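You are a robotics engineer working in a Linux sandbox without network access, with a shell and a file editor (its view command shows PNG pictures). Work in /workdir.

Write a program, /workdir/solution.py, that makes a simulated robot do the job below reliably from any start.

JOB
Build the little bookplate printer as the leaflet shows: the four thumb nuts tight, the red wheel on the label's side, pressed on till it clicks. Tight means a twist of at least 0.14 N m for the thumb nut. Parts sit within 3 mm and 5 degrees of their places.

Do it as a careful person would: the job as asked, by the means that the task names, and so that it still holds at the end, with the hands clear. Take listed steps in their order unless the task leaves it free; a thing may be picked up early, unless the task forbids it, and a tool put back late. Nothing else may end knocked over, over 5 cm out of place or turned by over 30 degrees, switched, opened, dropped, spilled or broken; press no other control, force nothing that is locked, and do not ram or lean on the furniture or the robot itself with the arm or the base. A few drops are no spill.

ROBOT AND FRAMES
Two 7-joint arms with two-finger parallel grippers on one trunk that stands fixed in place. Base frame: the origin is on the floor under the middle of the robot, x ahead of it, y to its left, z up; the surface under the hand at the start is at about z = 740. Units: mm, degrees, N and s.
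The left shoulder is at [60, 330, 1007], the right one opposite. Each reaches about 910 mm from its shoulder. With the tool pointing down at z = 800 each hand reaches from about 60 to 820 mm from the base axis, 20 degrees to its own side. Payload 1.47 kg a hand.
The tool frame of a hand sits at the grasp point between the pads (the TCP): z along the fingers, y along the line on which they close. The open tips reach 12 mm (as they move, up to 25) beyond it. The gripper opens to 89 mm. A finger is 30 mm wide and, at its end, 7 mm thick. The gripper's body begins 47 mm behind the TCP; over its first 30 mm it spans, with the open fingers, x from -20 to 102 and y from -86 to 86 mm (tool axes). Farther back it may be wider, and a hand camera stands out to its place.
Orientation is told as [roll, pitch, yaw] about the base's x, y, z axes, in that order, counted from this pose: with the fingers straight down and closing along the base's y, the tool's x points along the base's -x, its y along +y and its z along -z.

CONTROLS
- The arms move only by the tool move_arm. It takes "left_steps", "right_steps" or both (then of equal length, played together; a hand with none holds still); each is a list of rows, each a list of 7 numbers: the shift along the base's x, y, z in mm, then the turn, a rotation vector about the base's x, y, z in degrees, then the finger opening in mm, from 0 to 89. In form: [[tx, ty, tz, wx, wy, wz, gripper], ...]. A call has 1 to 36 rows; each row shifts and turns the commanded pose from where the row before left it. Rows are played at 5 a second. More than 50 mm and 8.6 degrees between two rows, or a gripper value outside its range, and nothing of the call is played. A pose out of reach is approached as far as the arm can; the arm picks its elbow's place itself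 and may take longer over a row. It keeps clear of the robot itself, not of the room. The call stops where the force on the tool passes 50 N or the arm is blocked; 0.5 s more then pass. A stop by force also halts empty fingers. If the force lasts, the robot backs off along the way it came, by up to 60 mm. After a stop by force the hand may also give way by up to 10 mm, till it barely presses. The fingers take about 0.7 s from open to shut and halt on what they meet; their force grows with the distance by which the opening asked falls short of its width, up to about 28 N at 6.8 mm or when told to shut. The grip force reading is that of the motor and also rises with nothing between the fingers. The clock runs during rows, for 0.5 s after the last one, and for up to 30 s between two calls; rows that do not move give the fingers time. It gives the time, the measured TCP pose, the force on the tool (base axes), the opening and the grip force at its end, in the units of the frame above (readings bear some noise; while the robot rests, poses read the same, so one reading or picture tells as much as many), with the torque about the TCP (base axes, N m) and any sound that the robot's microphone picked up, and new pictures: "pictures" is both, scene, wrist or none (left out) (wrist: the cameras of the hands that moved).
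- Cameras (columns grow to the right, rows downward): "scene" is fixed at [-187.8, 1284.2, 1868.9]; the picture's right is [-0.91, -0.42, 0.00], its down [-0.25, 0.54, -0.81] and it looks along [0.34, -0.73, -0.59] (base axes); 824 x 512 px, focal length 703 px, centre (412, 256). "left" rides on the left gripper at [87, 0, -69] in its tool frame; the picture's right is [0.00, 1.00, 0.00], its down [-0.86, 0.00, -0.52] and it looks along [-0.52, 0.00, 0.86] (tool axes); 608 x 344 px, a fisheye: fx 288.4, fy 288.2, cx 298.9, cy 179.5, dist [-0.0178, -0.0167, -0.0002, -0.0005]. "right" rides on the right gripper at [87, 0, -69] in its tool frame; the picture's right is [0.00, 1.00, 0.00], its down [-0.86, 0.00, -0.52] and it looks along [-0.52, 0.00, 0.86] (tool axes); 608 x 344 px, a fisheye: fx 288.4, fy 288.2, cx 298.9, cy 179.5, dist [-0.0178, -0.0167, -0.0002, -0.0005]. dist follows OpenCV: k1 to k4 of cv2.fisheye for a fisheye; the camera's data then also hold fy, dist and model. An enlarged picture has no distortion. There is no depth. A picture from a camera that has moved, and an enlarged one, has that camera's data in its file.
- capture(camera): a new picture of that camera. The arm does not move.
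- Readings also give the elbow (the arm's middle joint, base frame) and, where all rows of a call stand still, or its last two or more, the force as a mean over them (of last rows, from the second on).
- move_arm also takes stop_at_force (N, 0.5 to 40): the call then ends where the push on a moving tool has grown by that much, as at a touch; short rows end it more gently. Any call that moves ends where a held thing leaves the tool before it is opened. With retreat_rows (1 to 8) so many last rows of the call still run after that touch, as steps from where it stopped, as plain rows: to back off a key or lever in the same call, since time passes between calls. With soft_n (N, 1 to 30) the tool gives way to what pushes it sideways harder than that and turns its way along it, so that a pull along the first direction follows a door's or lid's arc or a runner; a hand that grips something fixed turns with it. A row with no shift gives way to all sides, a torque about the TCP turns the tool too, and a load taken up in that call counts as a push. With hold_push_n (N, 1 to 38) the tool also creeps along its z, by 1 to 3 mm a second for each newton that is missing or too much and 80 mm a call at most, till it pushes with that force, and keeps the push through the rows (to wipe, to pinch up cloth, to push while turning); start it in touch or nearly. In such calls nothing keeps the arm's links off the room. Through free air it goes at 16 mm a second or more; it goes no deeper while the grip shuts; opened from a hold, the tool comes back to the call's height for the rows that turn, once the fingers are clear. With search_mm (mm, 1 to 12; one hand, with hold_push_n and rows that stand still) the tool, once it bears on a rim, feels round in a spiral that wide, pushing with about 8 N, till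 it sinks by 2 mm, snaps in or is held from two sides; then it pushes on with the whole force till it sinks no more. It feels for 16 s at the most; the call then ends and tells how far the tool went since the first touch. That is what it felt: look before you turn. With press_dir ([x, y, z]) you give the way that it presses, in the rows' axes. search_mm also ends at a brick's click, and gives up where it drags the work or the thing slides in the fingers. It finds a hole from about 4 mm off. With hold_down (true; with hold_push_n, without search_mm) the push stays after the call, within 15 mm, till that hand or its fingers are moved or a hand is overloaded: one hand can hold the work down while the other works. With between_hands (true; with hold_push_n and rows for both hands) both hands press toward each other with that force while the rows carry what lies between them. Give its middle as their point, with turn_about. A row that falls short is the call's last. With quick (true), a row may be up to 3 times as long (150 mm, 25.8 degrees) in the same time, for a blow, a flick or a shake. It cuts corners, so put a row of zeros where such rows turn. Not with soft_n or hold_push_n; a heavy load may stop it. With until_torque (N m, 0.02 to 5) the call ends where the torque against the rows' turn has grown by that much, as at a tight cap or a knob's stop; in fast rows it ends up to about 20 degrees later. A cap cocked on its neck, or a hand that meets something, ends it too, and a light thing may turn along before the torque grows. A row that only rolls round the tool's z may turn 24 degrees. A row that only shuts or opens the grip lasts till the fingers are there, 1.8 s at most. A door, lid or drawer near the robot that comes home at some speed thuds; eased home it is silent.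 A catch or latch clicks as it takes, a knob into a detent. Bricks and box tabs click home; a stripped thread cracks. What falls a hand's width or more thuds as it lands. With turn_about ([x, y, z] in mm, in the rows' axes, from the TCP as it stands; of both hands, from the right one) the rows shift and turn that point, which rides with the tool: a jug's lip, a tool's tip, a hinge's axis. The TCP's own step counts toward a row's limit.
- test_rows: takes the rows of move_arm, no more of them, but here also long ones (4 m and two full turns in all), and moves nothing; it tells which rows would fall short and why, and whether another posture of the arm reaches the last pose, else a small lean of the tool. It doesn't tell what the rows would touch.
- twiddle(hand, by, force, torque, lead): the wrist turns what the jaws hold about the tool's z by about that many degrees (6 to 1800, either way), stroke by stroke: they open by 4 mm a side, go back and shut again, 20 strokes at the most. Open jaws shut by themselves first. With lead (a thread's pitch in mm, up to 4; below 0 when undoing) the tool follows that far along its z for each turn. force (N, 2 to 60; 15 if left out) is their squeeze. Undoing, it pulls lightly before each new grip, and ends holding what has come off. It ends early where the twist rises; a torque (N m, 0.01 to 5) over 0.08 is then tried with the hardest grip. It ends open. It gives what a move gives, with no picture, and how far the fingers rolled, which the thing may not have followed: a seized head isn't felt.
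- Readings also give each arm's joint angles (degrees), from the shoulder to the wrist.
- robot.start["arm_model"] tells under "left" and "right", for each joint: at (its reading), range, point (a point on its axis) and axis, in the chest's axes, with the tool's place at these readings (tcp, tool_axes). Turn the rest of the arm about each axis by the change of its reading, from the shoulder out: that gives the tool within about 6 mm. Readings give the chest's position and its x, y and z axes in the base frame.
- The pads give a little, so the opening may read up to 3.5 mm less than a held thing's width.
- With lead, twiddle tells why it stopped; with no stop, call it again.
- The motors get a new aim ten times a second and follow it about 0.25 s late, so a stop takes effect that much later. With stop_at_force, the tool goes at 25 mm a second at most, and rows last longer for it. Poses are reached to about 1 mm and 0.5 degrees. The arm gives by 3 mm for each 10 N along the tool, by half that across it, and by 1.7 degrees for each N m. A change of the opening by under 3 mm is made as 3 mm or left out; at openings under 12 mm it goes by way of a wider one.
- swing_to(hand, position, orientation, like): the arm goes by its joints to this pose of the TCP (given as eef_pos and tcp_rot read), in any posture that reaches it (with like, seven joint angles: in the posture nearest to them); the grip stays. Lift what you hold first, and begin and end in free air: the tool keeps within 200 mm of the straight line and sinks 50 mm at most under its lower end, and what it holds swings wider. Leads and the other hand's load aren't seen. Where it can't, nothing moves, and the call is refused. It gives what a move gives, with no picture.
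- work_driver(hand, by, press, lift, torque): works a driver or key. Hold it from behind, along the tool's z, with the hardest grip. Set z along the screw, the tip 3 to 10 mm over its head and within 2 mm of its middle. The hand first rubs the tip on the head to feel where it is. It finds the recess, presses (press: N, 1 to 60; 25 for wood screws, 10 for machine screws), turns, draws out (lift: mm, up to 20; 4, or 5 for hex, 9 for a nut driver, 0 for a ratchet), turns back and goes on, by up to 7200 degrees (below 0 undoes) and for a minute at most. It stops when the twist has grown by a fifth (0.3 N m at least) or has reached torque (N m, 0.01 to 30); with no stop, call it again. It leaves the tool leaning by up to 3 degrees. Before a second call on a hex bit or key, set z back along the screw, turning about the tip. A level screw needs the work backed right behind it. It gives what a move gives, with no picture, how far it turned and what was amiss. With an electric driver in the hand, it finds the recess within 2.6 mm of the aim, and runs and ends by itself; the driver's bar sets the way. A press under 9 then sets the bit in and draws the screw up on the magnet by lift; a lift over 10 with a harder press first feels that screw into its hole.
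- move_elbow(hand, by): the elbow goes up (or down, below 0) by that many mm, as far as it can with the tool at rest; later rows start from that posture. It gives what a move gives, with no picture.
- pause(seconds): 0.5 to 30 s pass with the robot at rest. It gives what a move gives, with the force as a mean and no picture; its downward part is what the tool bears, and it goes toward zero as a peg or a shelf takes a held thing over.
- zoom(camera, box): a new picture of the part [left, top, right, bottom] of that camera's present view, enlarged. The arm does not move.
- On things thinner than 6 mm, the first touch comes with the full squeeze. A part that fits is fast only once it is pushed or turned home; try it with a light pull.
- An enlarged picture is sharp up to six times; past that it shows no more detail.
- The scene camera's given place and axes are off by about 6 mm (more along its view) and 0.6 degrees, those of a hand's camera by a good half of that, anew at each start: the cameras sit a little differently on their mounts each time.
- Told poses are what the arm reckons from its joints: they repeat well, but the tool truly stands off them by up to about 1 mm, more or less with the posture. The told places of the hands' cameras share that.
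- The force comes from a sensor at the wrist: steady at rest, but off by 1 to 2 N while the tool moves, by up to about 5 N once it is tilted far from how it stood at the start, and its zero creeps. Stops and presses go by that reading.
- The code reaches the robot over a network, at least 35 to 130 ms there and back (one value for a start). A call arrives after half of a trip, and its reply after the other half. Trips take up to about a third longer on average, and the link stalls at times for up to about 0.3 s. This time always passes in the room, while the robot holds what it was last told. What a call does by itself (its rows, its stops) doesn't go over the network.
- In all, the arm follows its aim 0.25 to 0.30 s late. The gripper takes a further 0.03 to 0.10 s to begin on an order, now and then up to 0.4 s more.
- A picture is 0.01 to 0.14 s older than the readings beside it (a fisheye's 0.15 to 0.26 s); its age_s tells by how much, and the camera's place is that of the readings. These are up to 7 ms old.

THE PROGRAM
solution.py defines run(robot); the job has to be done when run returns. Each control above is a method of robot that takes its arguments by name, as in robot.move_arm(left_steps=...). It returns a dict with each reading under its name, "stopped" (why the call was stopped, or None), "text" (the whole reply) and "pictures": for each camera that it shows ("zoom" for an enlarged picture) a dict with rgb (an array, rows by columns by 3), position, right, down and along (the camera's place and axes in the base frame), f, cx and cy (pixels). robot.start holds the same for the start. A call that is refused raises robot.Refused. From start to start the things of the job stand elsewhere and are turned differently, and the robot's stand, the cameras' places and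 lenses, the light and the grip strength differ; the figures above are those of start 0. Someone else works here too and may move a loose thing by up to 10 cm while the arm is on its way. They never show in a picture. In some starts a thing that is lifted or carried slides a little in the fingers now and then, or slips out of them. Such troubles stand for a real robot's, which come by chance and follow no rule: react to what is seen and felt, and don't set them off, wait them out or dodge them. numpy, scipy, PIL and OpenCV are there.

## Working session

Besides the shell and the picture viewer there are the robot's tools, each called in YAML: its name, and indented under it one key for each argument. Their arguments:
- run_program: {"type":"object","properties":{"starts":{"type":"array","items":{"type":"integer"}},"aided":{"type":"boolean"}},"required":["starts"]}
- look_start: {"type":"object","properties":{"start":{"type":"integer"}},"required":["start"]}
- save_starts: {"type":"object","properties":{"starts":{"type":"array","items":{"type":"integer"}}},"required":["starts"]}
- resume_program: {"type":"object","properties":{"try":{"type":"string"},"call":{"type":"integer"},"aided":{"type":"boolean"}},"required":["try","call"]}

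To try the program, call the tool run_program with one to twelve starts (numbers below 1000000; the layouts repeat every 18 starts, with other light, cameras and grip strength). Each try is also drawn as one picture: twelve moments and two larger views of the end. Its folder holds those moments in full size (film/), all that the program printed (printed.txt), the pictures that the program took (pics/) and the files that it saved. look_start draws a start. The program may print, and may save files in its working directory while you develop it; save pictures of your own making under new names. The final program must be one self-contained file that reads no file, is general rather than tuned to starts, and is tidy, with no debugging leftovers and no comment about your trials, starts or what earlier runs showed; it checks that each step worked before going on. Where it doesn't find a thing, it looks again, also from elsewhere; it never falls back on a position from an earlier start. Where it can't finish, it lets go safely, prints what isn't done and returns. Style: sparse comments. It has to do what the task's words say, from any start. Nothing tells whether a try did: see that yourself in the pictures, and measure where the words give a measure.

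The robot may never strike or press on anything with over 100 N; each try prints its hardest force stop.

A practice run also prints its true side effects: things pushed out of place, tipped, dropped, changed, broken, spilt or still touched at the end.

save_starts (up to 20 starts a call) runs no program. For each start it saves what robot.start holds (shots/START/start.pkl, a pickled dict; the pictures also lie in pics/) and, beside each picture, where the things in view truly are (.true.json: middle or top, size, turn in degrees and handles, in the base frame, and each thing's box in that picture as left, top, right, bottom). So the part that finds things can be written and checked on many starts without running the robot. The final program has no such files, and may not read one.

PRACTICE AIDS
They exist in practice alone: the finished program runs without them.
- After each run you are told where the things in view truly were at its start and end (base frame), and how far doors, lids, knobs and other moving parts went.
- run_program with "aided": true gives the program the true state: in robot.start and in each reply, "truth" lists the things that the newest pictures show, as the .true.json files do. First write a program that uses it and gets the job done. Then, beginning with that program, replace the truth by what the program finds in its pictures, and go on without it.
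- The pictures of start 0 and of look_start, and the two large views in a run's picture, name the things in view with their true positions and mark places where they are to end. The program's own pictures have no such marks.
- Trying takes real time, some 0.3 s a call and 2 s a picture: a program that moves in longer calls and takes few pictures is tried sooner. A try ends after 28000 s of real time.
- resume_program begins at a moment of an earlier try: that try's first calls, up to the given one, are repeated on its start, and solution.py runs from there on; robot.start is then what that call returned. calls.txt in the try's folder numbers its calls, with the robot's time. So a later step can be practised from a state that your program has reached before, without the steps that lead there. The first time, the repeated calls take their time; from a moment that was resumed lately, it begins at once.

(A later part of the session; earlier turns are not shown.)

```bash
cd /workdir && ls && wc -l src/*.py && cat mk.sh && cat src/a_head.py && cat src/e_plan.py
```

```text
__pycache__
dev_common.py
dev_log.py
dev_tools.py
mk.sh
pics
runs
shots
solution.py
src
start0
tmp
   60 src/a_head.py
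  224 src/b_vision.py
  131 src/c_models.py
  196 src/d_arm.py
  149 src/e_plan.py
  328 src/f_find.py
  354 src/g_job.py
  393 src/h_build.py
 1835 total
#!/bin/bash
# mk.sh : final build;  mk.sh dev : build with logging;  mk.sh file... : build with logging and extra files
cd /workdir
if [ -z "$1" ]; then cat src/*.py | grep -v '#dev$' > solution.py
elif [ "$1" = dev ]; then cat src/*.py dev_log.py > solution.py
else cat src/*.py dev_log.py "$@" > solution.py; fi
python3 -m py_compile solution.py && wc -l solution.py
"""Builds the little bookplate printer. Units: mm, degrees, N; poses are 4 x 4 matrices in the base frame."""
import collections
import contextlib
import functools
import itertools
import math

import cv2
import numpy as np
from scipy.spatial.transform import Rotation

X, Y, Z = np.eye(3)
DOWN = np.diag([-1.0, 1.0, -1.0])


def turn(axis, degrees):
    return Rotation.from_rotvec(np.radians(degrees) * np.asarray(axis, float)).as_matrix()


def rotvec(R):
    return np.degrees(Rotation.from_matrix(R).as_rotvec())


def pose(p=(0, 0, 0), R=np.eye(3)):
    T = np.eye(4)
    T[:3, :3], T[:3, 3] = R, p
    return T


def inv(T):
    return pose(-T[:3, :3].T @ T[:3, 3], T[:3, :3].T)


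def apply(T, points):
    return np.asarray(points, float) @ T[:3, :3].T + T[:3, 3]


def shifted(T, d):
    return pose(T[:3, 3] + d, T[:3, :3])


def unit(v):
    return v / (np.linalg.norm(v, axis=-1, keepdims=True) + 1e-12)


def heading(v):
    return math.degrees(math.atan2(v[1], v[0]))


def angle(a, b):
    return math.degrees(math.acos(np.clip(unit(a) @ unit(b), -1, 1)))


def wrap(degrees):
    return (degrees + 180) % 360 - 180


def hand_pose(p, yaw, pitch=0.0):
    """Fingers down, the camera behind them seen along yaw; a pitch below 0 points the fingers ahead."""
    return pose(p, turn(Z, yaw) @ turn(Y, pitch) @ DOWN)


# ---------------------------------------------------------------- clearances and grasps

def clearances(first, second, enough=30.0):
    """For each of the second boxes a lower bound of its distance from the first; below 0 where they overlap."""
    out = np.full(len(second), float(enough))
    if not first or not second:
        return out
    (A, a), (B, b) = ((np.array([box[0] for box in boxes]), np.array([box[1] for box in boxes])) for boxes in (first, second))
    local = np.einsum("nmi,mij->nmj", A[:, None, :3, 3] - B[None, :, :3, 3], B[:, :3, :3])
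    rough = np.linalg.norm(np.maximum(np.abs(local) - b, 0), axis=2) - np.linalg.norm(a, axis=1)[:, None]
    i, j = np.nonzero(rough < enough)
    u, v = A[i, :3, :3].transpose(0, 2, 1), B[j, :3, :3].transpose(0, 2, 1)
    across = np.cross(u[:, :, None], v[:, None]).reshape(-1, 9, 3)
    axes = np.concatenate([u, v, across / np.maximum(np.linalg.norm(across, axis=2, keepdims=True), 1e-3)], 1)
    apart = np.abs(np.einsum("nki,ni->nk", axes, A[i, :3, 3] - B[j, :3, 3]))
    apart -= np.einsum("nkj,nj->nk", np.abs(np.einsum("nki,nji->nkj", axes, u)), a[i])
    apart -= np.einsum("nkj,nj->nk", np.abs(np.einsum("nki,nji->nkj", axes, v)), b[j])
    apart[np.linalg.norm(axes, axis=2) < 0.99] = -1e3
    np.minimum.at(out, j, apart.max(1))
    return out


def clearance(first, second, enough=30.0):
    return float(clearances(first, second, enough).min(initial=enough))


def back(T, distance):
    return T @ pose((0, 0, -distance))


def upward(T):
    return [back(T, 70), back(T, 45), shifted(T, 30 * Z)]


def clear_of_rods(T):
    top = max(30, TABLE + MAT[2] + ROD_TOP + 70 - T[2, 3])
    return [shifted(T, k * top * Z) for k in (1, 0.6, 0.3)] + [back(T, 70), back(T, 45)]


Plan = collections.namedtuple("Plan", "cost thing arm grasp goal first_gap last_gap")


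class Grasp:
    """A pose of the tool in a part's frame."""

    def __init__(self, closing, approach, tips, width, cost):
        R = np.stack([np.cross(closing, approach), closing, approach], 1)
        self.G, self.width, self.cost = pose(tips - approach * tip(width), R), width, cost


def grasp_family(closing, way, width, depths, pitches=(0,), offsets=(0,), about=0.0):
    """Grasps from one way: the tips go to a depth past the part's origin, the hand pitches about the closing line."""
    out = []
    for s, (k, depth), pitch, offset in itertools.product((1, -1), enumerate(depths), pitches, offsets):
        approach = turn(closing, pitch) @ way
        tips = way * about + approach * (depth - about) + offset * np.cross(closing, way)
        out.append(Grasp(s * closing, approach, tips, width, 2 * k + 0.1 * abs(pitch) + 0.25 * abs(offset - offsets[0])))
    return out


def fitting_grasps(kind):
    """The grasps in which a part can be put in its place, cheapest first."""
    if kind in BARS:
        depths = [min(13, BARS[kind] - 5) - BARS[kind] / 2, 8.5 - BARS[kind] / 2]
        families = [grasp_family(Y, -Z, 16, depths, (0, -15, 15), (0, -14, 14), depths[0])]
    elif kind == "nut":
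        families = [grasp_family(turn(Z, a) @ Y, -Z, 25.5, (5, 3)) for a in range(0, 180, 30)]
    elif kind == "wheel":
        families = [grasp_family(turn(Z, a) @ Y, -Z, 58, depths, pitches, about=about) for a in range(0, 180, 15)
                    for depths, pitches, about in (((8, 4), (-45, 45, -60, 60, -90, 90), 0), ((0,), (-110, 110, -120, 120), -7))]
    elif kind in SLABS:
        size = (56, (2.5,)) if kind == "plate" else (52, (5, 1.4))
        families = [grasp_family(Y, -Z, *size, (0, -15, 15), (s * 59, s * 48)) for s in (-1, 1)]
    else:
        ways = [turn(X, a) @ -Z for a in range(-40, 41, 10)]
        families = [grasp_family(np.cross(way, X), way, 32, (9, 6), (0, -10, 10, -25, 25)) for way in ways]
    return sorted(sum(families, []), key=lambda grasp: grasp.cost)


def pinches(kind):
    """The ways to squeeze a part: the closing line, the width, and the points that a pad can bear on."""
    if kind in ROUND:
        line = np.outer(np.linspace(-4.2, 4.2, 9), Z)
        return [(turn(Z, a) @ Y, 25.5 if kind == "nut" else 58, line) for a in range(0, 180, 30)]
    if kind.endswith("roller"):
        return [(turn(X, a) @ Y, 32, np.outer(np.arange(-30, 31, 2), X)) for a in (0, -20, 20, -40, 40)]
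    half = SHAPES[kind].boxes[0][1]
    grid = np.array(list(itertools.product(*(np.linspace(0.5 - h, h - 0.5, 11) for h in half))))
    return [(axis, 2 * half @ axis, grid[np.abs(grid @ axis) < 1e-6]) for axis in (Y, Z, X) if half @ axis < 43]


def faces(kind, closing, tilts):
    """The directions in a part that point up when it lies at one of the tilts with the closing line level."""
    if kind.endswith("roller"):
        return [np.cross(X, closing)]
    tilts = (0,) if kind in SLABS and not closing[2] else tilts
    side, over = Y if closing[2] else np.cross(closing, Z), 0 if kind in EITHER_WAY else 180
    return [up for up, tilt in ((Z, 0), (side, 90), (-side, 90), (-Z, over)) if tilt in tilts and abs(up @ closing) < 0.01]


def carrying_grasps(thing, room, tilts):
    """Grasps for laying a part on the mat at one of the tilts, cheapest first.

    With each come the part's pose over the mat as it is let go, and the pose that it tips into.
    """
    now, edge, out = thing.T[2, :3], thing.shape.rows[:, :3], []
    near = [box for box, clear in zip(room, clearances(thing.boxes(), room, 50)) if clear < 50]
    depth, offset = (v.ravel() for v in np.meshgrid(np.arange(-34, 13.0), np.arange(-36, 37, 3.0)))
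    for (closing, width, face), pitch in itertools.product(pinches(thing.kind), range(-70, 71, 10)):
        approach = turn(closing, pitch) @ unit(closing * (closing @ now) - now)
        if approach @ now > -0.33:
            continue
        across, hand = np.cross(closing, approach), corners(gripper_boxes(min(89, width + 5)))
        tips = np.outer(depth, approach) + np.outer(offset, across)
        sunk = depth[:, None] - face @ approach
        bearing = (sunk > 0.8) & (sunk < 20) & (np.abs(offset[:, None] - face @ across) < 14)
        share = bearing / np.maximum(bearing.sum(1, keepdims=True), 1)
        spread = np.sqrt(np.maximum(share @ (face ** 2).sum(1) - ((share @ face) ** 2).sum(1), 1e-6))
        lever = np.linalg.norm(np.cross(share @ face, now), axis=1)
        ends = np.array(list(itertools.product((-16, 0, 16), (-width / 2 - 9.7, width / 2 + 9.7), (0, -20))))
        fingers = tips[:, None] + np.vstack([ends, ends * [1, (width + 5) / (width + 19.4), 1]]) @ [across, closing, approach]
        usable = (spread > 1) & (lever < 5 * spread) & ~((sunk > 45) & (np.abs(offset[:, None] - face @ across) < 90)).any(1)
        usable[usable] = ~within(apply(thing.T, fingers[usable].reshape(-1, 3)), near, 1.2).reshape(-1, 24).any(1)
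        for up in faces(thing.kind, closing, tilts) if usable.any() else ():
            leeway = TIPPING.get(thing.kind, (0, 0))[int(up[2] < 0.5)] * np.sign(np.cross(up, now) @ closing) * (angle(up, now) > 40)
            for lean in {0, leeway / 2, leeway}:
                held_up = turn(closing, lean) @ up
                drop = np.maximum((edge @ held_up).min() + 1.2 - (fingers @ held_up).min(1), 0)
                strain = 0.003 * (pitch ** 2 + angle(approach, -held_up) ** 2) + 0.1 * abs(lean) + 4 * (width > 80)
                cost = strain + 14 / spread + 0.25 * lever + drop + 0.05 * np.abs(offset)
                for band in (offset < -13, np.abs(offset) < 13, offset > 13) if approach @ held_up < -0.33 else ():
                    for k in sorted(np.flatnonzero(usable & band & (drop < 7)), key=cost.__getitem__)[:1]:
                        released, resting = (pose(-(edge @ u).min() * Z, np.array([np.cross(closing, u), closing, u])) for u in (held_up, up))
                        released = pose(R=turn(X, 15 * (thing.kind in SLABS and width < 10))) @ released
                        for grasp in (Grasp(s * closing, approach, tips[k], width, cost[k]) for s in (1, -1)):
                            height = max(drop[k], 1.5 - apply(released @ grasp.G, hand)[:, 2].min())
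                            grasp.cost += height - drop[k]
                            out += [(grasp, shifted(released, height * Z), resting)] if height < 7 else []
    return sorted(out, key=lambda option: option[0].cost)


GRASPS = {kind: fitting_grasps(kind) for kind in SHAPES if kind not in ("base", "mat")}
SUPPORTS = [grasp_family(Y, -Z, 68, (-36,), (0, -15, 15, -30, 30), (-s * 68,), -36) for s in (-1, 1)]
ENDS = {"plate": [grasp for s in (-1, 1) for grasp in grasp_family(Y, -Z, 56, (2.5,), (0, -15, 15), (s * 95,))],
        "felt": [grasp for s in (-1, 1) for grasp in grasp_family(Y, -Z, 52, (0.8,), (0,), (s * 59, s * 63))]}
# How far from standing upright, and from lying on its side, a part may be let go and still tip that way.
TIPPING = {"nut": (36, 12), "cap": (28, 28), "bearing": (26, 36), "block": (10, 0)}
```

```bash
cd /workdir && cat src/g_job.py
```

```text
# ---------------------------------------------------------------- looking, moving and handling

class Workshop:
    """What is known of the bench, and the ways to look at it and to move things on it."""

    def __init__(self, robot):
        self.robot, self.rng = robot, np.random.default_rng(1)
        self.arms = [Arm(robot, "left"), Arm(robot, "right")]
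        self.bench = self.base = None
        self.failures = Trouble, robot.Refused, ValueError, cv2.error
        self.loose, self.built, self.spacers, self.doubts, self.memo = [], [], [], [], {}

    def printer(self, without=None):
        parts = [("base", np.eye(4))] + self.built if self.base is not None else []
        return [box for kind, place in parts if kind != without for box in SHAPES[kind].placed(self.base @ place)]

    def things(self, without=None):
        return self.printer(without) + [box for thing in self.loose if thing is not without for box in thing.boxes()]

    def room(self, without=None):
        """The boxes of all that a hand may meet."""
        return self.bench.solid + self.bench.behind + self.things(without)

    def load(self, arm, T=None):
        return arm.held.boxes((arm.T if T is None else T) @ arm.hold) if arm.held else []

    def travel(self, arm, goal, gap=None):
        """Goes to a pose; an arm whose posture is in the way is first brought back to its usual one."""
        if not self.fly(arm, goal, gap) or arm.twisted():
            self.park(arm)
            if not self.fly(arm, goal, gap):
                arm.missed.append(arm.wrist(goal))
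                raise Trouble("the arm did not get there")

    def fly(self, arm, goal, gap=None):
        """Moves through free air, no higher than need be; tells whether the hand arrived."""
        gap, room, best = arm.opening if gap is None else gap, self.room(), (math.inf, [])
        free = lambda T: clearances(arm.boxes(T, arm.gap if arm.held else max(gap, arm.gap)) + self.load(arm, T), room, 16)
        needed, straight = np.minimum(free(arm.T), free(goal)) - 1, [arm.T] + arm.route([goal], 35)
        for pull in (0, 60, 130):
            poses, heights, failed = [], [], 0
            for k, T in enumerate(straight):
                inward = unit((arm.shoulder - T[:3, 3]) * [1, 1, 0])
                T = shifted(T, pull * math.sin(math.pi * k / (len(straight) - 1)) * inward)
                if arm.held and k < len(straight) - 1:
                    T[2, 3] = min(T[2, 3], arm.at[2])
                while T[2, 3] < 1160 and (free(T) < needed).any():
                    T[2, 3] += 10
                poses.append(T)
                heights.append(T[2, 3])
            raised = np.where(np.array(heights) > [T[2, 3] + 1 for T in straight], heights, 0) if not arm.held else heights
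            heights = np.maximum(heights, np.maximum(np.r_[raised[1:], 0], np.r_[0, raised[:-1]]))
            heights = np.minimum(np.maximum.accumulate(heights), np.maximum.accumulate(heights[::-1])[::-1])
            for k, T in enumerate(poses):
                T[2, 3] = heights[k]
                failed += T[2, 3] >= 1160 or (k % 2 == 1 and arm.solve(T, 0.4) is None)
            cost = max(heights) - max(arm.at[2], goal[2, 3]) + 0.5 * pull + 100 * failed
            best = min(best, (cost, poses), key=lambda option: option[0])
            if cost < 30:
                break
        log("travel", arm.name, goal[:3, 3], "cost %.0f" % best[0], "top %.0f" % max(T[2, 3] for T in best[1]))  #dev
        if arm.go(*best[1], goal, gap=gap, settle=2):
            raise Trouble("the arm was stopped on its way")
        return arm.off(goal) < 5

    def park(self, arm):
        home = hand_pose((330, 480 * arm.side, 1060), 90 * arm.side)
        if arm.off(home) > 20 and not self.fly(arm, home):
            arm.shift(max(0, 1050 - arm.at[2]) * Z)
        if arm.off(home) > 20 or np.abs(arm.joints - arm.solve(home)).max() > 50:
            log("swing", arm.name, arm.joints)  #dev
            arm.swing(home)

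    def use(self, arm):
        self.park(self.arms[1 - self.arms.index(arm)])

    def gaze(self, point, yaws, slant=33, distance=250):
        """Brings a hand's camera to look down at a point along one of the yaws; gives the arm, or None."""
        arms = sorted(self.arms, key=lambda arm: np.linalg.norm(point - arm.shoulder))
        for yaw, arm in itertools.product(yaws, arms):
            T = hand_pose((0, 0, 0), yaw, 31 - slant)
            T[:3, 3] = point - T[:3, :3] @ (distance * arm.camera[:3, 2] + arm.camera[:3, 3])
            if 25 < arm.wound(T) < 335 and clearance(arm.boxes(T, 89), self.room()) > 15 and arm.solve(T) is not None:
                self.use(arm)
                self.travel(arm, T, 89)
                return arm
        return None

    def tiles(self, extra=False):
        """Pictures all along the mat, and on request some more all round the printer."""
        views = []
        for arm in sorted(self.arms, key=lambda arm: -arm.side * (arm.at[1] - 480 * arm.side), reverse=True):
            self.use(arm)
            for k, y in enumerate((-120, 0, 120, 240, 360)):
                point, T = apply(self.bench.mat, (0, y * arm.side, 0)), hand_pose((0, 0, 0), 90 * arm.side, 12)
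                T[:3, 3] = point + (50 if (k + extra) % 2 else -50, 0, 340) - T[:3, :3] @ arm.camera[:3, 3]
                while arm.solve(T) is None and T[0, 3] > 250:
                    T[0, 3] -= 15
                self.travel(arm, T, 89)
                views.append(arm.view([point + (a, b * arm.side, 0) for a in (-190, 190) for b in (-40, 200)]))
        for yaw in (-15, 40, -50, 110, -110) if extra and self.base is not None else ():
            arm = self.gaze(apply(self.base, (0, 0, 40)), (yaw, yaw + 20, yaw - 20), 45, 300)
            if arm:
                views.append(arm.view(corners(self.printer(), 60)))
        return views

    def places(self, kind):
        """The places for a kind of part that are still empty."""
        taken = [place for what, place in self.built if what == kind]
        return [P for P in STEPS.get(kind, []) if all(np.linalg.norm((P - B)[:3, 3]) > 1 for B in taken)]

    def unseen(self, kind):
        return len(self.places(kind)) - sum(thing.kind == kind for thing in self.loose)

    def survey(self, views=None, needed=None):
        """Finds the base and all parts that are not built in; looks again if one that is needed is not clearly seen."""
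        views, earlier = views or self.tiles(), self.loose
        for again in (False, True):
            search = Search(views, self.bench, self.doubts, self.rng)
            self.find_base(search)
            if self.base is not None:
                self.find_parts(search, earlier + [Thing(needed, self.base @ P) for P in self.places(needed)], needed)
                kinds = [needed] if needed else STEPS
                if again or not any(map(self.unseen, kinds)) and all(t.share > SURE for t in self.loose if t.kind in kinds):
                    return
            if not again:
                views = views + self.tiles(extra=True)
        raise Trouble("the base was not found")

    def find_parts(self, search, expected, needed):
        def note(*finds):
            thing = max(filter(None, finds), key=lambda thing: thing.share, default=None)
            if thing:
                self.loose.append(thing)
                search.add(thing.kind, thing.T)

        self.loose = []
        for kind, place in self.built:
            search.add(kind, self.base @ place)
        for thing in expected:
            note(self.unseen(thing.kind) and search.confirm(thing))
        for kind in sorted(COLOURS, key=lambda kind: kind == needed):
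            for _ in range(self.unseen(kind)):
                found = search.find(kind)
                note(found, not (found and found.share > SURE) and search.find(kind, on_top=True))

    def find_base(self, search):
        if self.base is not None:
            pairs, blockers = [(view, SHAPES["base"]) for view in search.views], self.printer()[len(SHAPES["base"].boxes):]
            T = fit(pairs, self.base, (8, 8, 3, 0.02, 0.02, 5), blockers=blockers)
            if support(pairs, T, blockers) > 0.48:
                T[2, 3] = self.bench.top
                self.base = T if np.abs(T - self.base)[:3, 3].max() > 4 else self.base
                return search.add("base", self.base)
        found = search.find("base")
        if found:
            same = self.base is None or found.T[:3, 1] @ self.base[:3, 1] > 0
            self.base = found.T @ pose(R=turn(Z, 0 if same else 180))
        if self.base is not None:
            search.add("base", self.base)

    def look_at_base(self, arm, spread=4):
        shape = SHAPES["base"]
        view, blockers = arm.view(corners(shape.placed(self.base), 6)), self.things()[len(shape.boxes):] + self.load(arm)
        T, share = track(view, shape, self.base, (spread, spread, 0, 0, 0, spread / 2.5), (10, 10, 0.3, 0.1, 0.1, 5), blockers)
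        log("base", T[:3, 3], rotvec(T[:3, :3]), "%.2f" % share)  #dev
        if share < 0.5:
            raise Trouble("the base is not where it was")
        self.place_base(T)
        return view

    def place_base(self, T):
        self.base = pose([*T[:2, 3], self.bench.top], turn(Z, heading(T[:3, 0])))

    def look_at(self, arm, thing):
        extent = corners(thing.boxes(), 14)
        view = arm.view(np.vstack([extent, corners([(pose(thing.T[:3, 3]), np.array([45, 45, 0]))])]))
        blockers, tops = self.things(thing), self.bench.tops(thing.kind, thing.T, self.base)
        spread = (4, 4, 0.5, 1, 1, 4) if thing.flat else (4, 4, 2, 4, 4, 4)
        T = track(view, thing.shape, thing.T, spread, (8, 8, 2, 4, 4, 8), blockers)[0]
        T, share, flat = settle([view], thing.kind, T, tops, blockers, (16, 12, 8, 5, 3, 2))
        log("look", thing.kind, T[:3, 3], (T - thing.T)[:3, 3], rotvec(T[:3, :3] @ thing.T[:3, :3].T), "%.2f" % share, flat)  #dev
        if share < 0.5:
            raise Trouble(f"the {thing.kind} is not where it was")
        thing.lay(T, flat)

    def look_in_hand(self, arm):
        thing, T0 = arm.held, arm.T @ arm.hold
        view = arm.view(corners(thing.boxes(T0), 12))
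        T, share = track(view, thing.shape, T0, (3, 0, 3, 0, 5, 0), (3, 0.3, 1.5, 0.7, 4, 0.7), axes=arm.T[:3, :3])
        hold = inv(arm.T) @ T
        log("in hand", thing.kind, (hold - arm.hold)[:3, 3], rotvec(hold[:3, :3] @ arm.hold[:3, :3].T), "%.2f" % share)  #dev
        if share < 0.45:
            raise Trouble(f"the {thing.kind} lies oddly in the fingers")
        arm.hold = hold

    def fits(self, arm, T, width, room, way):
        """The cost and the opening for working at a pose, or None; way(T) gives the other poses that the hand takes."""
        if T[2, 2] > -0.3 or not 24 < arm.wound(T) < 336:
            return None
        key = arm.name, np.rint(T * [20, 20, 20, 2]).astype(int).tobytes(), width, way
        if key not in self.memo:
            self.memo[key], poses = None, way(T)
            for spare in (14, 8, 5):
                gap = min(89.0, width + spare)
                clear = clearance(arm.boxes(T, gap), room, 8)
                for P in poses + [back(T, 20)]:
                    clear = min(clear, clearance(arm.boxes(P, gap), room, 8)) if clear > 0.8 else clear
                if clear > 0.8:
                    q = arm.solve(T)
                    if q is not None and all(arm.solve(P, 0.7) is not None for P in (poses[0], poses[-1])):
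                        strain = abs(q[6]) / 100 + max(0, abs(q[6]) - 130) / 6 + max(0, 70 - q[3]) / 8 + np.clip(11 - q[5] / 2, 0, 12)
                        self.memo[key] = 6 / clear + 0.3 * (14 - spare) + 0.1 * angle(T[:3, 2], -Z) + strain, gap
                    break
        return self.memo[key]

    def taking(self, arm, thing, grasp, room):
        return self.fits(arm, thing.T @ grasp.G, grasp.width, room, clear_of_rods if self.on_printer(thing.T) else upward)

    def plan(self, thing, goals, way, room):
        """The cheapest way to take a thing to one of the goals, or None."""
        best = None
        for grasp, arm in itertools.product(GRASPS[thing.kind], self.arms) if thing.flat or thing.kind != "nut" else ():
            bound = best.cost - grasp.cost if best else math.inf
            usable = [goal for goal in goals if goal[2, :3] @ grasp.G[:3, 2] < -0.5] if bound > 1.5 else []
            taking = usable and self.taking(arm, thing, grasp, room)
            for goal in usable if taking and taking[0] < bound else ():
                putting = self.fits(arm, goal @ grasp.G, grasp.width, room, way)
                if putting and (not best or grasp.cost + taking[0] + putting[0] < best.cost):
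                    best = Plan(grasp.cost + taking[0] + putting[0], thing, arm, grasp, goal, taking[1], putting[1])
        return best

    def on_printer(self, T):
        return (np.abs(apply(inv(self.base), T[:3, 3]))[:2] < [125, 85]).all()

    def reach(self, arm, T, gap):
        """Brings the open fingers from close by to a grasp."""
        arm.go(back(T, 24), gap=gap, settle=1)
        if arm.go(T, pace=5, stop_at_force=8) and arm.off(T) > 2.5:
            raise Trouble("the fingers met something")

    def seize(self, plan):
        """Shuts the fingers on the thing. False if a close look shows that the plan does not suit it."""
        _, thing, arm, grasp, _, gap, _ = plan
        self.use(arm)
        self.travel(arm, back(thing.T @ grasp.G, 70), gap)
        before, flat, self.memo = thing.T[:3, :3], thing.flat, {}
        try:
            self.look_at(arm, thing)
            taking = self.taking(arm, thing, grasp, self.room(thing))
            if not taking or np.abs(rotvec(thing.T[:3, :3] @ before.T)).max() > 10 or (flat and not thing.flat):
                return False
            self.reach(arm, thing.T @ grasp.G, taking[1])
            arm.grip(max(0, grasp.width - 9))
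            if abs(arm.gap - grasp.width + 1) > 4:
                arm.grip(taking[1])
                raise Trouble(f"the fingers missed the {thing.kind}")
        except Trouble:
            self.doubts.append((thing.kind, thing.T[:3, 3]))
            raise
        arm.hold = inv(grasp.G)
        arm.hold[[0, 2], 3] = (inv(arm.T) @ thing.T)[[0, 2], 3]
        arm.held, arm.width = thing, grasp.width
        self.loose.remove(thing)
        return True

    def withdraw(self, arm):
        """Lifts what the hand holds clear of its place."""
        room, T, out = self.room(), arm.T @ arm.hold, -arm.T[:3, 2]
        rise = self.bench.top + ROD_TOP + 12 - corners(self.load(arm))[:, 2].min() if self.on_printer(T) else 28
        moves = [max(rise, 15) * Z, 45 * out, 45 * unit(out * [1, 1, 0]) + 3 * Z]
        before = np.minimum(clearances(self.load(arm), room), 0)
        rubs = [min((clearances(arm.held.boxes(shifted(T, k * d)), room) - before).min() for k in (0.15, 0.3, 0.5, 0.75, 1)) for d in moves]
        move = moves[0] if rubs[0] > -1 or (arm.held.kind in BARS and T[2, 2] ** 2 > 0.9) else moves[int(np.argmax(rubs))]
        if arm.shift(move, pace=15, stop_at_force=22):
            raise Trouble(f"the {arm.held.kind} is stuck")

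    def let_go(self, arm, gap, distance=45):
        arm.held = None
        arm.grip(gap)
        arm.shift(-distance * arm.T[:3, 2], pace=20, settle=2)

    def spots(self, thing, keep_free=()):
        """Some roomy places on the mat near a thing."""
        others = self.things(thing) + self.bench.behind + self.spacers + list(keep_free)
        grid = apply(self.bench.mat, list(itertools.product(range(-90, 91, 20), range(-380, 381, 20), [0])))
        space = clearances(others, [(pose(p + 20 * Z), np.array([1, 1, 20.0])) for p in grid], 90)
        stretch = np.min([np.linalg.norm((grid - arm.shoulder)[:, :2], axis=1) for arm in self.arms], 0)
        merit = space - 0.06 * np.linalg.norm(grid - thing.T[:3, 3], axis=1) - 0.15 * np.abs(stretch - 470)
        spots = []
        for p in grid[np.argsort(-merit)]:
            if len(spots) < 12 and all(np.linalg.norm(p - q) > 70 for q in spots):
                spots.append(p)
        return spots

    def move_aside(self, thing, tilts, keep_free=(), then=None):
        """Lays a thing down at a roomy place, where then(thing, room) gives a plan. False if there is no way."""
        room, spots, self.memo = self.room(thing), self.spots(thing, keep_free), {}
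        others, plans, onward = room[len(self.bench.solid):] + self.spacers + list(keep_free), [], {}

        def price(T):
            laid = Thing(thing.kind, T)
            key = np.rint(10 * laid.T).astype(int).tobytes()
            if key not in onward:
                plan = clearance(laid.boxes(), others) > 10 and (then(laid, room) if then else Plan(0, *[None] * 6))
                onward[key] = 0.5 * plan.cost if plan else None
            return onward[key]

        for (grasp, released, resting), arm in itertools.product(carrying_grasps(thing, room, tilts), self.arms):
            taking, known = self.taking(arm, thing, grasp, room), len(plans)
            for spot in spots if taking else ():
                for P in (pose(spot, turn(Z, yaw)) for yaw in range(0, 360, 30)):
                    putting = price(P @ resting) is not None and self.fits(arm, P @ released @ grasp.G, grasp.width, room, upward)
                    if putting:
                        cost = grasp.cost + taking[0] + putting[0] + price(P @ resting)
                        plans.append((Plan(cost, thing, arm, grasp, P @ released, taking[1], putting[1]), P @ resting))
                if len(plans) > known:
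                    break
            if plans and (len({plan.grasp for plan, _ in plans}) > 15 or grasp.cost + 8 > min(plan.cost for plan, _ in plans)):
                break
        if not plans:
            return False
        plan, resting = min(plans, key=lambda option: option[0].cost)
        log("aside", thing.kind, thing.T[:3, 3], thing.T[2, :3], "->", plan.goal[:3, 3], plan.goal[2, :3], resting[2, :3], "%.1f %.1f" % (plan.cost, plan.grasp.cost), plan.arm.name, plan.grasp.width, "pitch %.0f %.0f" % tuple(angle((T @ plan.grasp.G)[:3, 2], -Z) for T in (thing.T, plan.goal)))  #dev
        if self.seize(plan):
            self.withdraw(plan.arm)
            self.lay_down(plan.arm, plan.goal, plan.last_gap)
            self.loose.append(Thing(thing.kind, resting))
        return True

    def lay_down(self, arm, goal, gap):
        self.travel(arm, shifted(goal, 25 * Z) @ inv(arm.hold))
        self.look_in_hand(arm)
        arm.go(shifted(goal, 10 * Z) @ inv(arm.hold), settle=1)
        arm.shift(-13 * Z, pace=2, stop_at_force=3)
        self.let_go(arm, gap)

    def make_safe(self, arm):
        """Puts down whatever is between the fingers, and takes the hand away."""
        with contextlib.suppress(*self.failures):
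            if arm.held:
                if self.on_printer(arm.T):
                    self.withdraw(arm)
                tool = pose(self.spots(Thing(arm.held.kind, arm.T))[0], arm.T[:3, :3])
                tool[2, 3] += self.bench.top + 25 - corners(self.load(arm, tool) + arm.boxes(tool))[:, 2].min()
                self.travel(arm, tool)
                arm.shift(-45 * Z, pace=4, stop_at_force=4)
        high = self.bench.top + ROD_TOP + 45
        with contextlib.suppress(*self.failures):
            if arm.held or arm.at[2] < high:
                self.let_go(arm, min(89.0, arm.gap + 9) if arm.held else max(arm.opening, arm.gap), 30)
                arm.shift(max(0, high - arm.at[2]) * Z, pace=20)
```

```bash
cd /workdir && cat src/h_build.py
```

```text
# ---------------------------------------------------------------- the leaflet's steps

STEPS = {"bearing": [pose((0, y, 25)) for y in (43, -43)],
         "short roller": [pose((0, 0, 35.7), turn(Z, -90))],
         "block": [pose((0, y, 59)) for y in (43, -43)],
         "plate": [pose((0, 0, 56))],
         "felt": [pose((0, 0, 62.5))],
         "long roller": [pose((0, 0, 81.5), turn(Z, -90))],
         "cap": [pose((0, y, 90)) for y in (43, -43)],
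         "nut": [pose((x, y, 106.5)) for x, y in (RODS[0], RODS[3], RODS[1], RODS[2])],
         "wheel": [pose((0, -83, 81.5), turn(X, 90))]}
# How far above its place a part is let go, because the hand has no room further down.
LET_GO = {"bearing": 17.0, "cap": 11.0, "plate": 4.0, "felt": 4.0}
# The twist that the nuts are given, and the pitch and the length of their thread.
TIGHT, PITCH, THREAD = 0.25, 1.5, 8.5
# How far from its shoulder a hand can stand upright over a rod, and how far the base may be drawn.
REACH, DRAW = 697.0, 45.0


def turns(kind):
    """The turns of a part that leave it as it was."""
    if kind in ROUND:
        return [turn(Z, a) for a in range(0, 360, 15)]
    if kind.endswith("roller"):
        return [turn(Z, b) @ turn(X, a) for b in ((0, 180) if kind == "short roller" else (0,)) for a in range(-40, 41, 10)]
    return [turn(Z, b) @ turn(X, a) for a in ((0, 180) if kind in EITHER_WAY else (0,)) for b in (0, 180)]


def in_place(kind, D):
    """Whether a part that is off its place by D sits there; a nut or the wheel only has to be started."""
    if kind in ROUND:
        return np.linalg.norm(D[:2, 3]) < 4 and -5 < D[2, 3] < 13 and angle(D[:3, 2], Z) < 12
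    square = max(abs(D[0, 0]) if kind == "short roller" else D[0, 0], 0) if kind.endswith("roller") else max(
        np.trace(D[:3, :3] @ R) for R in turns(kind)) / 2 - 0.5
    return np.linalg.norm(D[:3, 3] * [0.3 if kind in SLABS else 1, 1, 1]) < 3.5 and square > math.cos(math.radians(4))


def tilt(thing):
    return 90 * round(angle(thing.T[:3, 2], Z) / 90)


def stroke(T):
    """The poses that the hand takes while it screws a nut down."""
    return [shifted(T, 30 * Z)] + [pose(T[:3, 3], turn(Z, -a) @ T[:3, :3]) for a in range(20, 141, 20)]


class Job(Workshop):
    def begin(self):
        views = []
        for arm in self.arms:
            arm.go(hand_pose((400, 250 * arm.side, 1090), 0), gap=89, settle=1)
            arm.calibrate()
            views.append(arm.view([(x, 250 * arm.side + y, TABLE) for x in (270, 780) for y in (-300, 300)]))
        self.bench = Bench(find_mat(views)[0], views)
        for _ in range(3):
            tiles, rough = views + self.tiles(), self.bench.mat
            mat, share = find_mat(tiles)
            self.bench = Bench(mat, tiles)
            if share > 0.4 and np.abs(mat - rough).max() < 60:
                break
        else:
            raise Trouble("the mat was not found")
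        self.survey(tiles)
        for thing in self.loose:
            if thing.kind in SPACERS and thing.T[2, 3] > self.bench.top + RESTS[thing.kind][0][1] + 1:
                self.spacers += thing.boxes(shifted(thing.T, -8 * Z))

    def find_label(self):
        """Turns the base's frame so that the label faces its -y."""
        near = self.base @ pose(R=turn(Z, 0 if self.base[0, 1] > 0 else 180))
        for offsets in ((0, 20, -20, 40, -40), (35, 50), (-35, -50)):
            arm = self.gaze(apply(near, (0, -45, 7)), [heading(near[:3, 1]) + a for a in offsets], 45, 290)
            if arm:
                self.base = near
                view, redness = self.look_at_base(arm), []
                for xs in (np.arange(-40, 41, 2), np.r_[-96:-54:2, 56:98:2]):
                    points = apply(self.base, [(x, -58, z) for x in xs for z in (5.5, 7, 8.5)])
                    points = points[~hidden(points, view.eye, self.things()[1:] + view.blockers, 1) & view.inside(view.project(points))]
                    colours = view.sample(view.smooth, view.project(points)) if len(points) > 20 else np.full((1, 3), np.nan)
                    redness.append(np.median(np.log(colours[:, 0] / colours[:, 1])))
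                log("label", redness)  #dev
                if np.isfinite(redness).all():
                    self.base = self.base @ pose(R=turn(Z, 0 if redness[0] - redness[1] > 0.17 else 180))
                    return
        raise Trouble("the label's side could not be told")

    def lack(self, base):
        """By how much the worst rod is out of reach, or the room at the wheel's side is too tight."""
        stretch = max(min(np.linalg.norm((apply(base, (x, y, 0)) - arm.shoulder)[:2]) for arm in self.arms) for x, y in RODS)
        room = clearance([(base @ pose((0, -110, 80)), np.array([30, 20, 5]))], self.bench.behind, 60)
        return max(stretch - REACH, 22 - room)

    def choose_stand(self):
        """Where the base has to stand for the hands to work on it, or None if it may stay."""
        if self.lack(self.base) < 0:
            return None
        square = heading(self.bench.mat[:3, 1]) + (0 if self.base[:3, 0] @ self.bench.mat[:3, 1] > 0 else 180)
        shifts = [np.array([a, b, 0]) for a in range(-60, 1, 3) for b in range(-60, 61, 6) if math.hypot(a, b) <= DRAW]
        cost = lambda T: (max(self.lack(T), -22) + 0.1 * np.abs(T - self.base)[:2, 3].sum()
                          - 5 * clearance(SHAPES["base"].placed(T)[:1], self.spacers, 21))
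        return min((pose(self.base[:3, 3] + d, turn(Z, square)) for d in shifts), key=cost)

    def draw_to(self, stand):
        """Walks the empty base to a stand by its two supports."""
        swept = [(T, half + 10) for T, half in SHAPES["base"].placed(stand)[:1]]
        for _ in range(6):
            blocking = [thing for thing in self.loose if thing.kind not in SPACERS and clearance(thing.boxes(), swept) < 0]
            if blocking:
                self.move_aside(blocking[0], (0, 90, 180), swept)
        for _ in range(7):
            wanted = apply(inv(self.base) @ stand, [(-68, 0, 0), (68, 0, 0)])[:, :2] - [(-68, 0), (68, 0)]
            log("draw", wanted.ravel())  #dev
            if np.abs(wanted).max() < 3.5:
                break
            pulls = np.linalg.solve([[1, 0.4], [0.4, 1]], wanted[:, 1])
            end = int(np.abs(pulls).argmax())
            self.pull_support(end, wanted[end, 0], float(np.clip(pulls[end], -30, 30)))

    def take_hold(self, place, grasps, room, way):
        """Grips something at a place on the base; gives the arm and the opening to let go with."""
        self.memo = {}
        options = [(grasp.cost + taking[0], arm, grasp, taking[1]) for grasp in grasps for arm in self.arms
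                   for taking in [self.fits(arm, self.base @ place @ grasp.G, grasp.width, room, way)] if taking]
        if not options:
            raise Trouble("no hand can take hold there")
        _, arm, grasp, gap = min(options, key=lambda option: option[0])
        self.use(arm)
        self.travel(arm, back(self.base @ place @ grasp.G, 70), gap)
        self.look_at_base(arm)
        self.reach(arm, self.base @ place @ grasp.G, gap)
        arm.grip(grasp.width - 12)
        return arm, gap

    def pull_support(self, end, along, across):
        sign = 2 * end - 1
        pivot = pose((-160 * sign, 0, 0))
        swung = pivot @ pose(R=turn(Z, sign * math.degrees(across / 228))) @ inv(pivot)
        arm, gap = self.take_hold(np.eye(4), SUPPORTS[end], self.room(), upward)
        hold = inv(arm.T) @ self.base
        for move, distance in ((swung, across), (pose(along * X), along)):
            if abs(distance) > 2:
                goal = self.base @ move @ inv(hold)
                stopped = arm.go(goal, pace=4, stop_at_force=38)
                lag = (goal[:3, 3] - arm.at) * [1, 1, 0]
                if not stopped and np.linalg.norm(lag) < 15:
                    arm.shift(lag, pace=4, stop_at_force=25)
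                    arm.shift(-lag)
                self.place_base(arm.T @ hold)
        self.let_go(arm, gap, 80)
        self.look_at_base(arm, 6)

    def fetch(self, kind, place):
        """Gets a part into a hand in a grasp that suits its place, moving or turning it on the mat first if need be."""
        lift, way = LET_GO.get(kind, 0.0) * Z, self.way(kind)
        for _ in range(8):
            goals = [shifted(self.base @ place @ pose(R=R), lift) for R in turns(kind)]
            onward, plans = lambda thing, room: self.plan(thing, goals, way, room), []
            parts = [thing for thing in self.loose if thing.kind == kind]
            parts = [thing for thing in parts if self.on_printer(thing.T)] or parts
            for thing in parts:
                self.memo = {}
                plans += filter(None, [onward(thing, self.room(thing))])
            plan = min(plans, key=lambda plan: plan.cost, default=None)
            log("plan", kind, plan and ("%.1f" % plan.cost, plan.thing.T[:3, 3], plan.arm.name, plan.grasp.G[:3, 3], plan.grasp.G[:3, 2], plan[5:], round(split_yaw((plan.goal @ plan.grasp.G)[:3, :3])[0])))  #dev
            if plan and self.seize(plan):
                self.withdraw(plan.arm)
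                return plan.arm, inv(self.base) @ shifted(plan.goal, -lift), plan.last_gap
            if not plan and not self.rearrange(parts, onward):
                break
        raise Trouble(f"no {kind} could be taken up")

    def rearrange(self, parts, onward):
        """One move that brings one of the parts nearer to being put in. False if there is none."""
        fallen = [thing for thing in parts if thing.T[2, 2] < 0.5]
        moves = [(thing, (0, 90) if thing.kind == "wheel" else (0,), onward) for thing in parts]
        moves += [(thing, (tilt(thing) - 90,), None) for thing in fallen]
        moves += [(thing, (tilt(thing),), self.righting()) for thing in fallen]
        moves += [(thing, (0, 90, 180), None) for thing in parts if np.linalg.norm(self.spots(thing)[0] - thing.T[:3, 3]) > 45]
        moves += [(other, (0, 90, 180), None) for thing in parts for other in self.loose
                  if other is not thing and clearance(thing.boxes(), other.boxes()) < 25]
        return any(self.move_aside(thing, tilts, then=then) for thing, tilts, then in moves)

    def righting(self):
        """A planner that tells whether a fallen part can be taken so as to turn it up by a quarter."""
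        grasps = {}

        def planner(thing, room):
            key = np.rint(thing.T[2, :3]).astype(int).tobytes()
            if key not in grasps:
                grasps[key] = [option[0] for option in carrying_grasps(thing, self.bench.solid, (tilt(thing) - 90,))]
            for grasp, arm in itertools.product(grasps[key][:20], self.arms):
                taking = self.taking(arm, thing, grasp, room)
                if taking:
                    return Plan(grasp.cost + taking[0], *[None] * 6)
        return planner

    def way(self, kind):
        if kind == "wheel":
            return lambda T: [back(T, 50)] + [shifted(T, d * self.base[:3, 1]) for d in (3, -13, -26)]
        return stroke if kind == "nut" else clear_of_rods

    def install(self, kind, place):
        arm, place, gap = self.fetch(kind, place)
        out = place[:3, 2] if kind == "wheel" else Z
        hover = 26 if kind == "wheel" else ROD_TOP + 12 - corners(SHAPES[kind].placed(place))[:, 2].min()
        tool = lambda distance: self.base @ shifted(place, distance * out) @ inv(arm.hold)
        self.travel(arm, tool(hover))
        for _ in range(3):
            self.look_at_base(arm)
            self.look_in_hand(arm)
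            if clearance(arm.boxes(tool(LET_GO.get(kind, 0) + 2)), self.room()) < -2 or arm.solve(tool(0), 0.5) is None:
                raise Trouble(f"the {kind} has slid too far in the fingers")
            arm.go(tool(hover - 5), settle=1)
            if {"nut": self.screw, "wheel": self.press_on, "plate": self.lay_on, "felt": self.lay_on}.get(kind, self.lower)(arm, tool):
                break
            arm.shift(np.linalg.norm(tool(hover)[:3, 3] - arm.at) * self.base[:3, :3] @ out, pace=10, stop_at_force=22, settle=2)
        else:
            raise Trouble(f"the {kind} does not go in")
        self.let_go(arm, gap, max(40, self.bench.top + ROD_TOP + 55 - arm.at[2]))
        if kind not in ROUND + SLABS:
            self.sight(arm, kind, place)

    def resume(self, thing, place):
        """Drives home a nut that is on its rod, or the wheel that is on its stub."""
        self.memo = {}
        plan = self.plan(thing, [thing.T], self.way(thing.kind), self.room(thing))
        if not plan or not self.seize(plan):
            raise Trouble(f"the {thing.kind} cannot be taken where it is")
        arm, left = plan.arm, (inv(self.base @ place) @ thing.T)[2, 3]
        T = arm.T
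        tool = lambda distance: shifted(T, (distance - left) * (self.base @ place)[:3, 2])
        done = self.screw(arm, tool) if thing.kind == "nut" else self.press_on(arm, tool) or left < 1.5
        if not done:
            raise Trouble(f"the {thing.kind} does not go home")
        self.let_go(arm, plan.last_gap)

    def lower(self, arm, tool):
        """Lowers a part to where it is let go; a bar that bears on the rods feels its way onto them."""
        kind = arm.held.kind
        goal = tool(LET_GO.get(kind, -1.0))
        left = lambda: arm.at[2] - goal[2, 3]
        arm.go(goal, pace=5, stop_at_force=7)
        for _ in range(2):
            log("lower", kind, "%.1f" % left())  #dev
            if kind in BARS and left() > 3.5:
                arm.press(5, search_mm=3)
                log("searched", kind, "%.1f" % left(), (arm.T - goal)[:3, 3])  #dev
                arm.shift(-left() * Z, pace=5, stop_at_force=7)
        return left() < 3.5

    def lay_on(self, arm, tool):
        """Brings the plate or the felt just over its place; a push on its far end would bend the wrist aside."""
        height = LET_GO[arm.held.kind]
        if arm.go(tool(height + 9), pace=5, stop_at_force=5, settle=1):
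            return False
        self.look_at_base(arm)
        self.look_in_hand(arm)
        if arm.go(tool(height), pace=1.5, stop_at_force=2):
            arm.shift(1.5 * Z)
        left = arm.at[2] - tool(height)[2, 3]
        log("lay on", arm.held.kind, (arm.T - tool(height))[:3, 3])  #dev
        arm.go(tool(height + left))
        return left < 6

    def screw(self, arm, tool):
        left = lambda: arm.at[2] - tool(0)[2, 3]
        arm.go(tool(-1), pace=4, stop_at_force=4)
        log("nut touch", (arm.T - tool(0))[:3, 3])  #dev
        if left() > THREAD + 3:
            arm.press(4, search_mm=2)
            log("nut searched", (arm.T - tool(0))[:3, 3])  #dev
            if left() > THREAD + (4.5 if "two sides" in arm.reply["text"] else 3):
                return False
        arm.held = None
        self.tighten(arm, tool(0)[2, 3])
        return True

    def tighten(self, arm, level):
        """Turns a nut till it is tight; the hand is kept level with it by the count of turns."""
        left = min(arm.at[2] - level, THREAD)
        for _ in range(7):
            reply = arm.read(self.robot.twiddle(hand=arm.name, by=1080, force=15, torque=TIGHT, lead=PITCH))
            arm.opening, left = arm.gap, max(left - abs(reply["fingers rolled"]) * PITCH / 360, 0)
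            log("twiddled", "%.1f %.1f" % (arm.at[2] - level, left))  #dev
            if reply["stopped"]:
                break
            arm.shift((level + left - arm.at[2]) * Z)
        if "twist" not in (reply["stopped"] or "") or left > 2.5:
            raise Trouble("a nut did not come tight")

    def press_on(self, arm, tool):
        inward = self.base[:3, 1]
        left = lambda: (tool(0)[:3, 3] - arm.at) @ inward
        arm.go(tool(0), pace=4, stop_at_force=6)
        log("wheel touch", left(), (arm.T - tool(0))[:3, 3])  #dev
        if left() > 8:
            arm.press(8, inward, search_mm=3)
        for force in (14, 19, 22, 25):
            if left() > 8:
                return False
            arm.press(force, inward, 6)
            log("wheel push", force, left(), (arm.T - tool(0))[:3, 3])  #dev
            if "snap" in arm.reply["text"] or "click" in arm.reply["text"]:
                arm.shift(-3 * inward)
                return True
        return False

    def sight(self, arm, kind, place):
        """The place on the base that a picture shows a part at; it has to be about the given one."""
        self.look_at_base(arm)
        expected, shape = self.base @ place, SHAPES[kind]
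        view = arm.view(corners(shape.placed(expected), 15))
        T, share = track(view, shape, expected, (3, 3, 0, 0, 0, 1.5), (5, 5, 0.1, 0.05, 0.05, 4), self.printer(kind))
        log("check", kind, (inv(self.base) @ T - place)[:3, 3], rotvec(T[:3, :3] @ expected[:3, :3].T), "%.2f" % share)  #dev
        if share < 0.45 or not in_place(kind, inv(expected) @ T):
            raise Trouble(f"the {kind} is not in its place")
        return inv(self.base) @ T

    def centre(self, kind, leeway):
        """Draws the plate or the felt to the middle of the base if it lies off it."""
        place = STEPS[kind][0]
        for attempt in range(5):
            yaws = [heading(self.base[:3, 0]) + a + b for b in (0, 20, -20, 45, -45) for a in (90, -90)]
            arm = self.gaze(apply(self.base, (0, 0, PLATE_TOP)), yaws, 28, 260)
            if not arm:
                raise Trouble(f"the {kind} cannot be seen")
            now = self.sight(arm, kind, place)
            if np.linalg.norm((now - place)[:2, 3]) < leeway + 0.25 * attempt and abs(heading(now[:3, 0])) < 2.5:
                return
            arm, gap = self.take_hold(now, ENDS[kind], self.room(kind), clear_of_rods)
            goal = shifted(self.base @ place @ inv(self.base @ now) @ arm.T, 0.5 * Z)
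            for _ in range(2):
                arm.go(goal, pace=1, stop_at_force=10)
                log("drawn", kind, (arm.T - goal)[:3, 3], arm.gap)  #dev
            self.let_go(arm, gap, 90)
        raise Trouble(f"the {kind} does not stay in the middle")

    def build(self):
        self.begin()
        self.insist(self.find_label, "base")
        stand = self.choose_stand()
        if stand is not None:
            self.insist(lambda: self.draw_to(stand), "base")
        for kind in STEPS:
            while self.places(kind):
                log("=====", kind)  #dev
                self.built.append((kind, self.insist(lambda: self.step(kind), kind)))
                save_state(self, kind.replace(" ", "_") + str([k for k, _ in self.built].count(kind)))  #dev
        for kind in SLABS:
            self.insist(lambda: self.centre(kind, 2.0), kind, 3)

    def step(self, kind):
        """Puts in one more part of a kind and gives its place."""
        free = self.places(kind)
        for thing, place in itertools.product(self.loose, free):
            if thing.kind == kind and in_place(kind, inv(self.base @ place) @ thing.T):
                log("found in place", kind, (inv(self.base @ place) @ thing.T)[:3, 3])  #dev
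                self.resume(thing, place) if kind in ROUND else self.loose.remove(thing)
                break
        else:
            place = free[0]
            self.install(kind, place)
        if kind in SLABS:
            self.centre(kind, 1.2)
        return place

    def insist(self, action, kind, tries=8):
        """Does an action; after trouble the hands are freed and the bench is looked over again."""
        for attempt in range(tries):
            try:
                if attempt:
                    self.survey(needed=kind)
                return action()
            except self.failures as trouble:
                print("Trouble:", trouble)
                log("TROUBLE", trouble)  #dev
                for arm in self.arms:
                    self.make_safe(arm)
        raise Trouble(f"gave up on the {kind}")


def run(robot):
    job = Job(robot)
    try:
        job.build()
        print("The printer is built.")
    except job.failures as trouble:
        print("Stopped:", trouble, "- not done:", ", ".join(kind for kind in STEPS if job.places(kind)))
    for arm in job.arms if job.bench else ():
        with contextlib.suppress(*job.failures):
            job.park(arm)
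```

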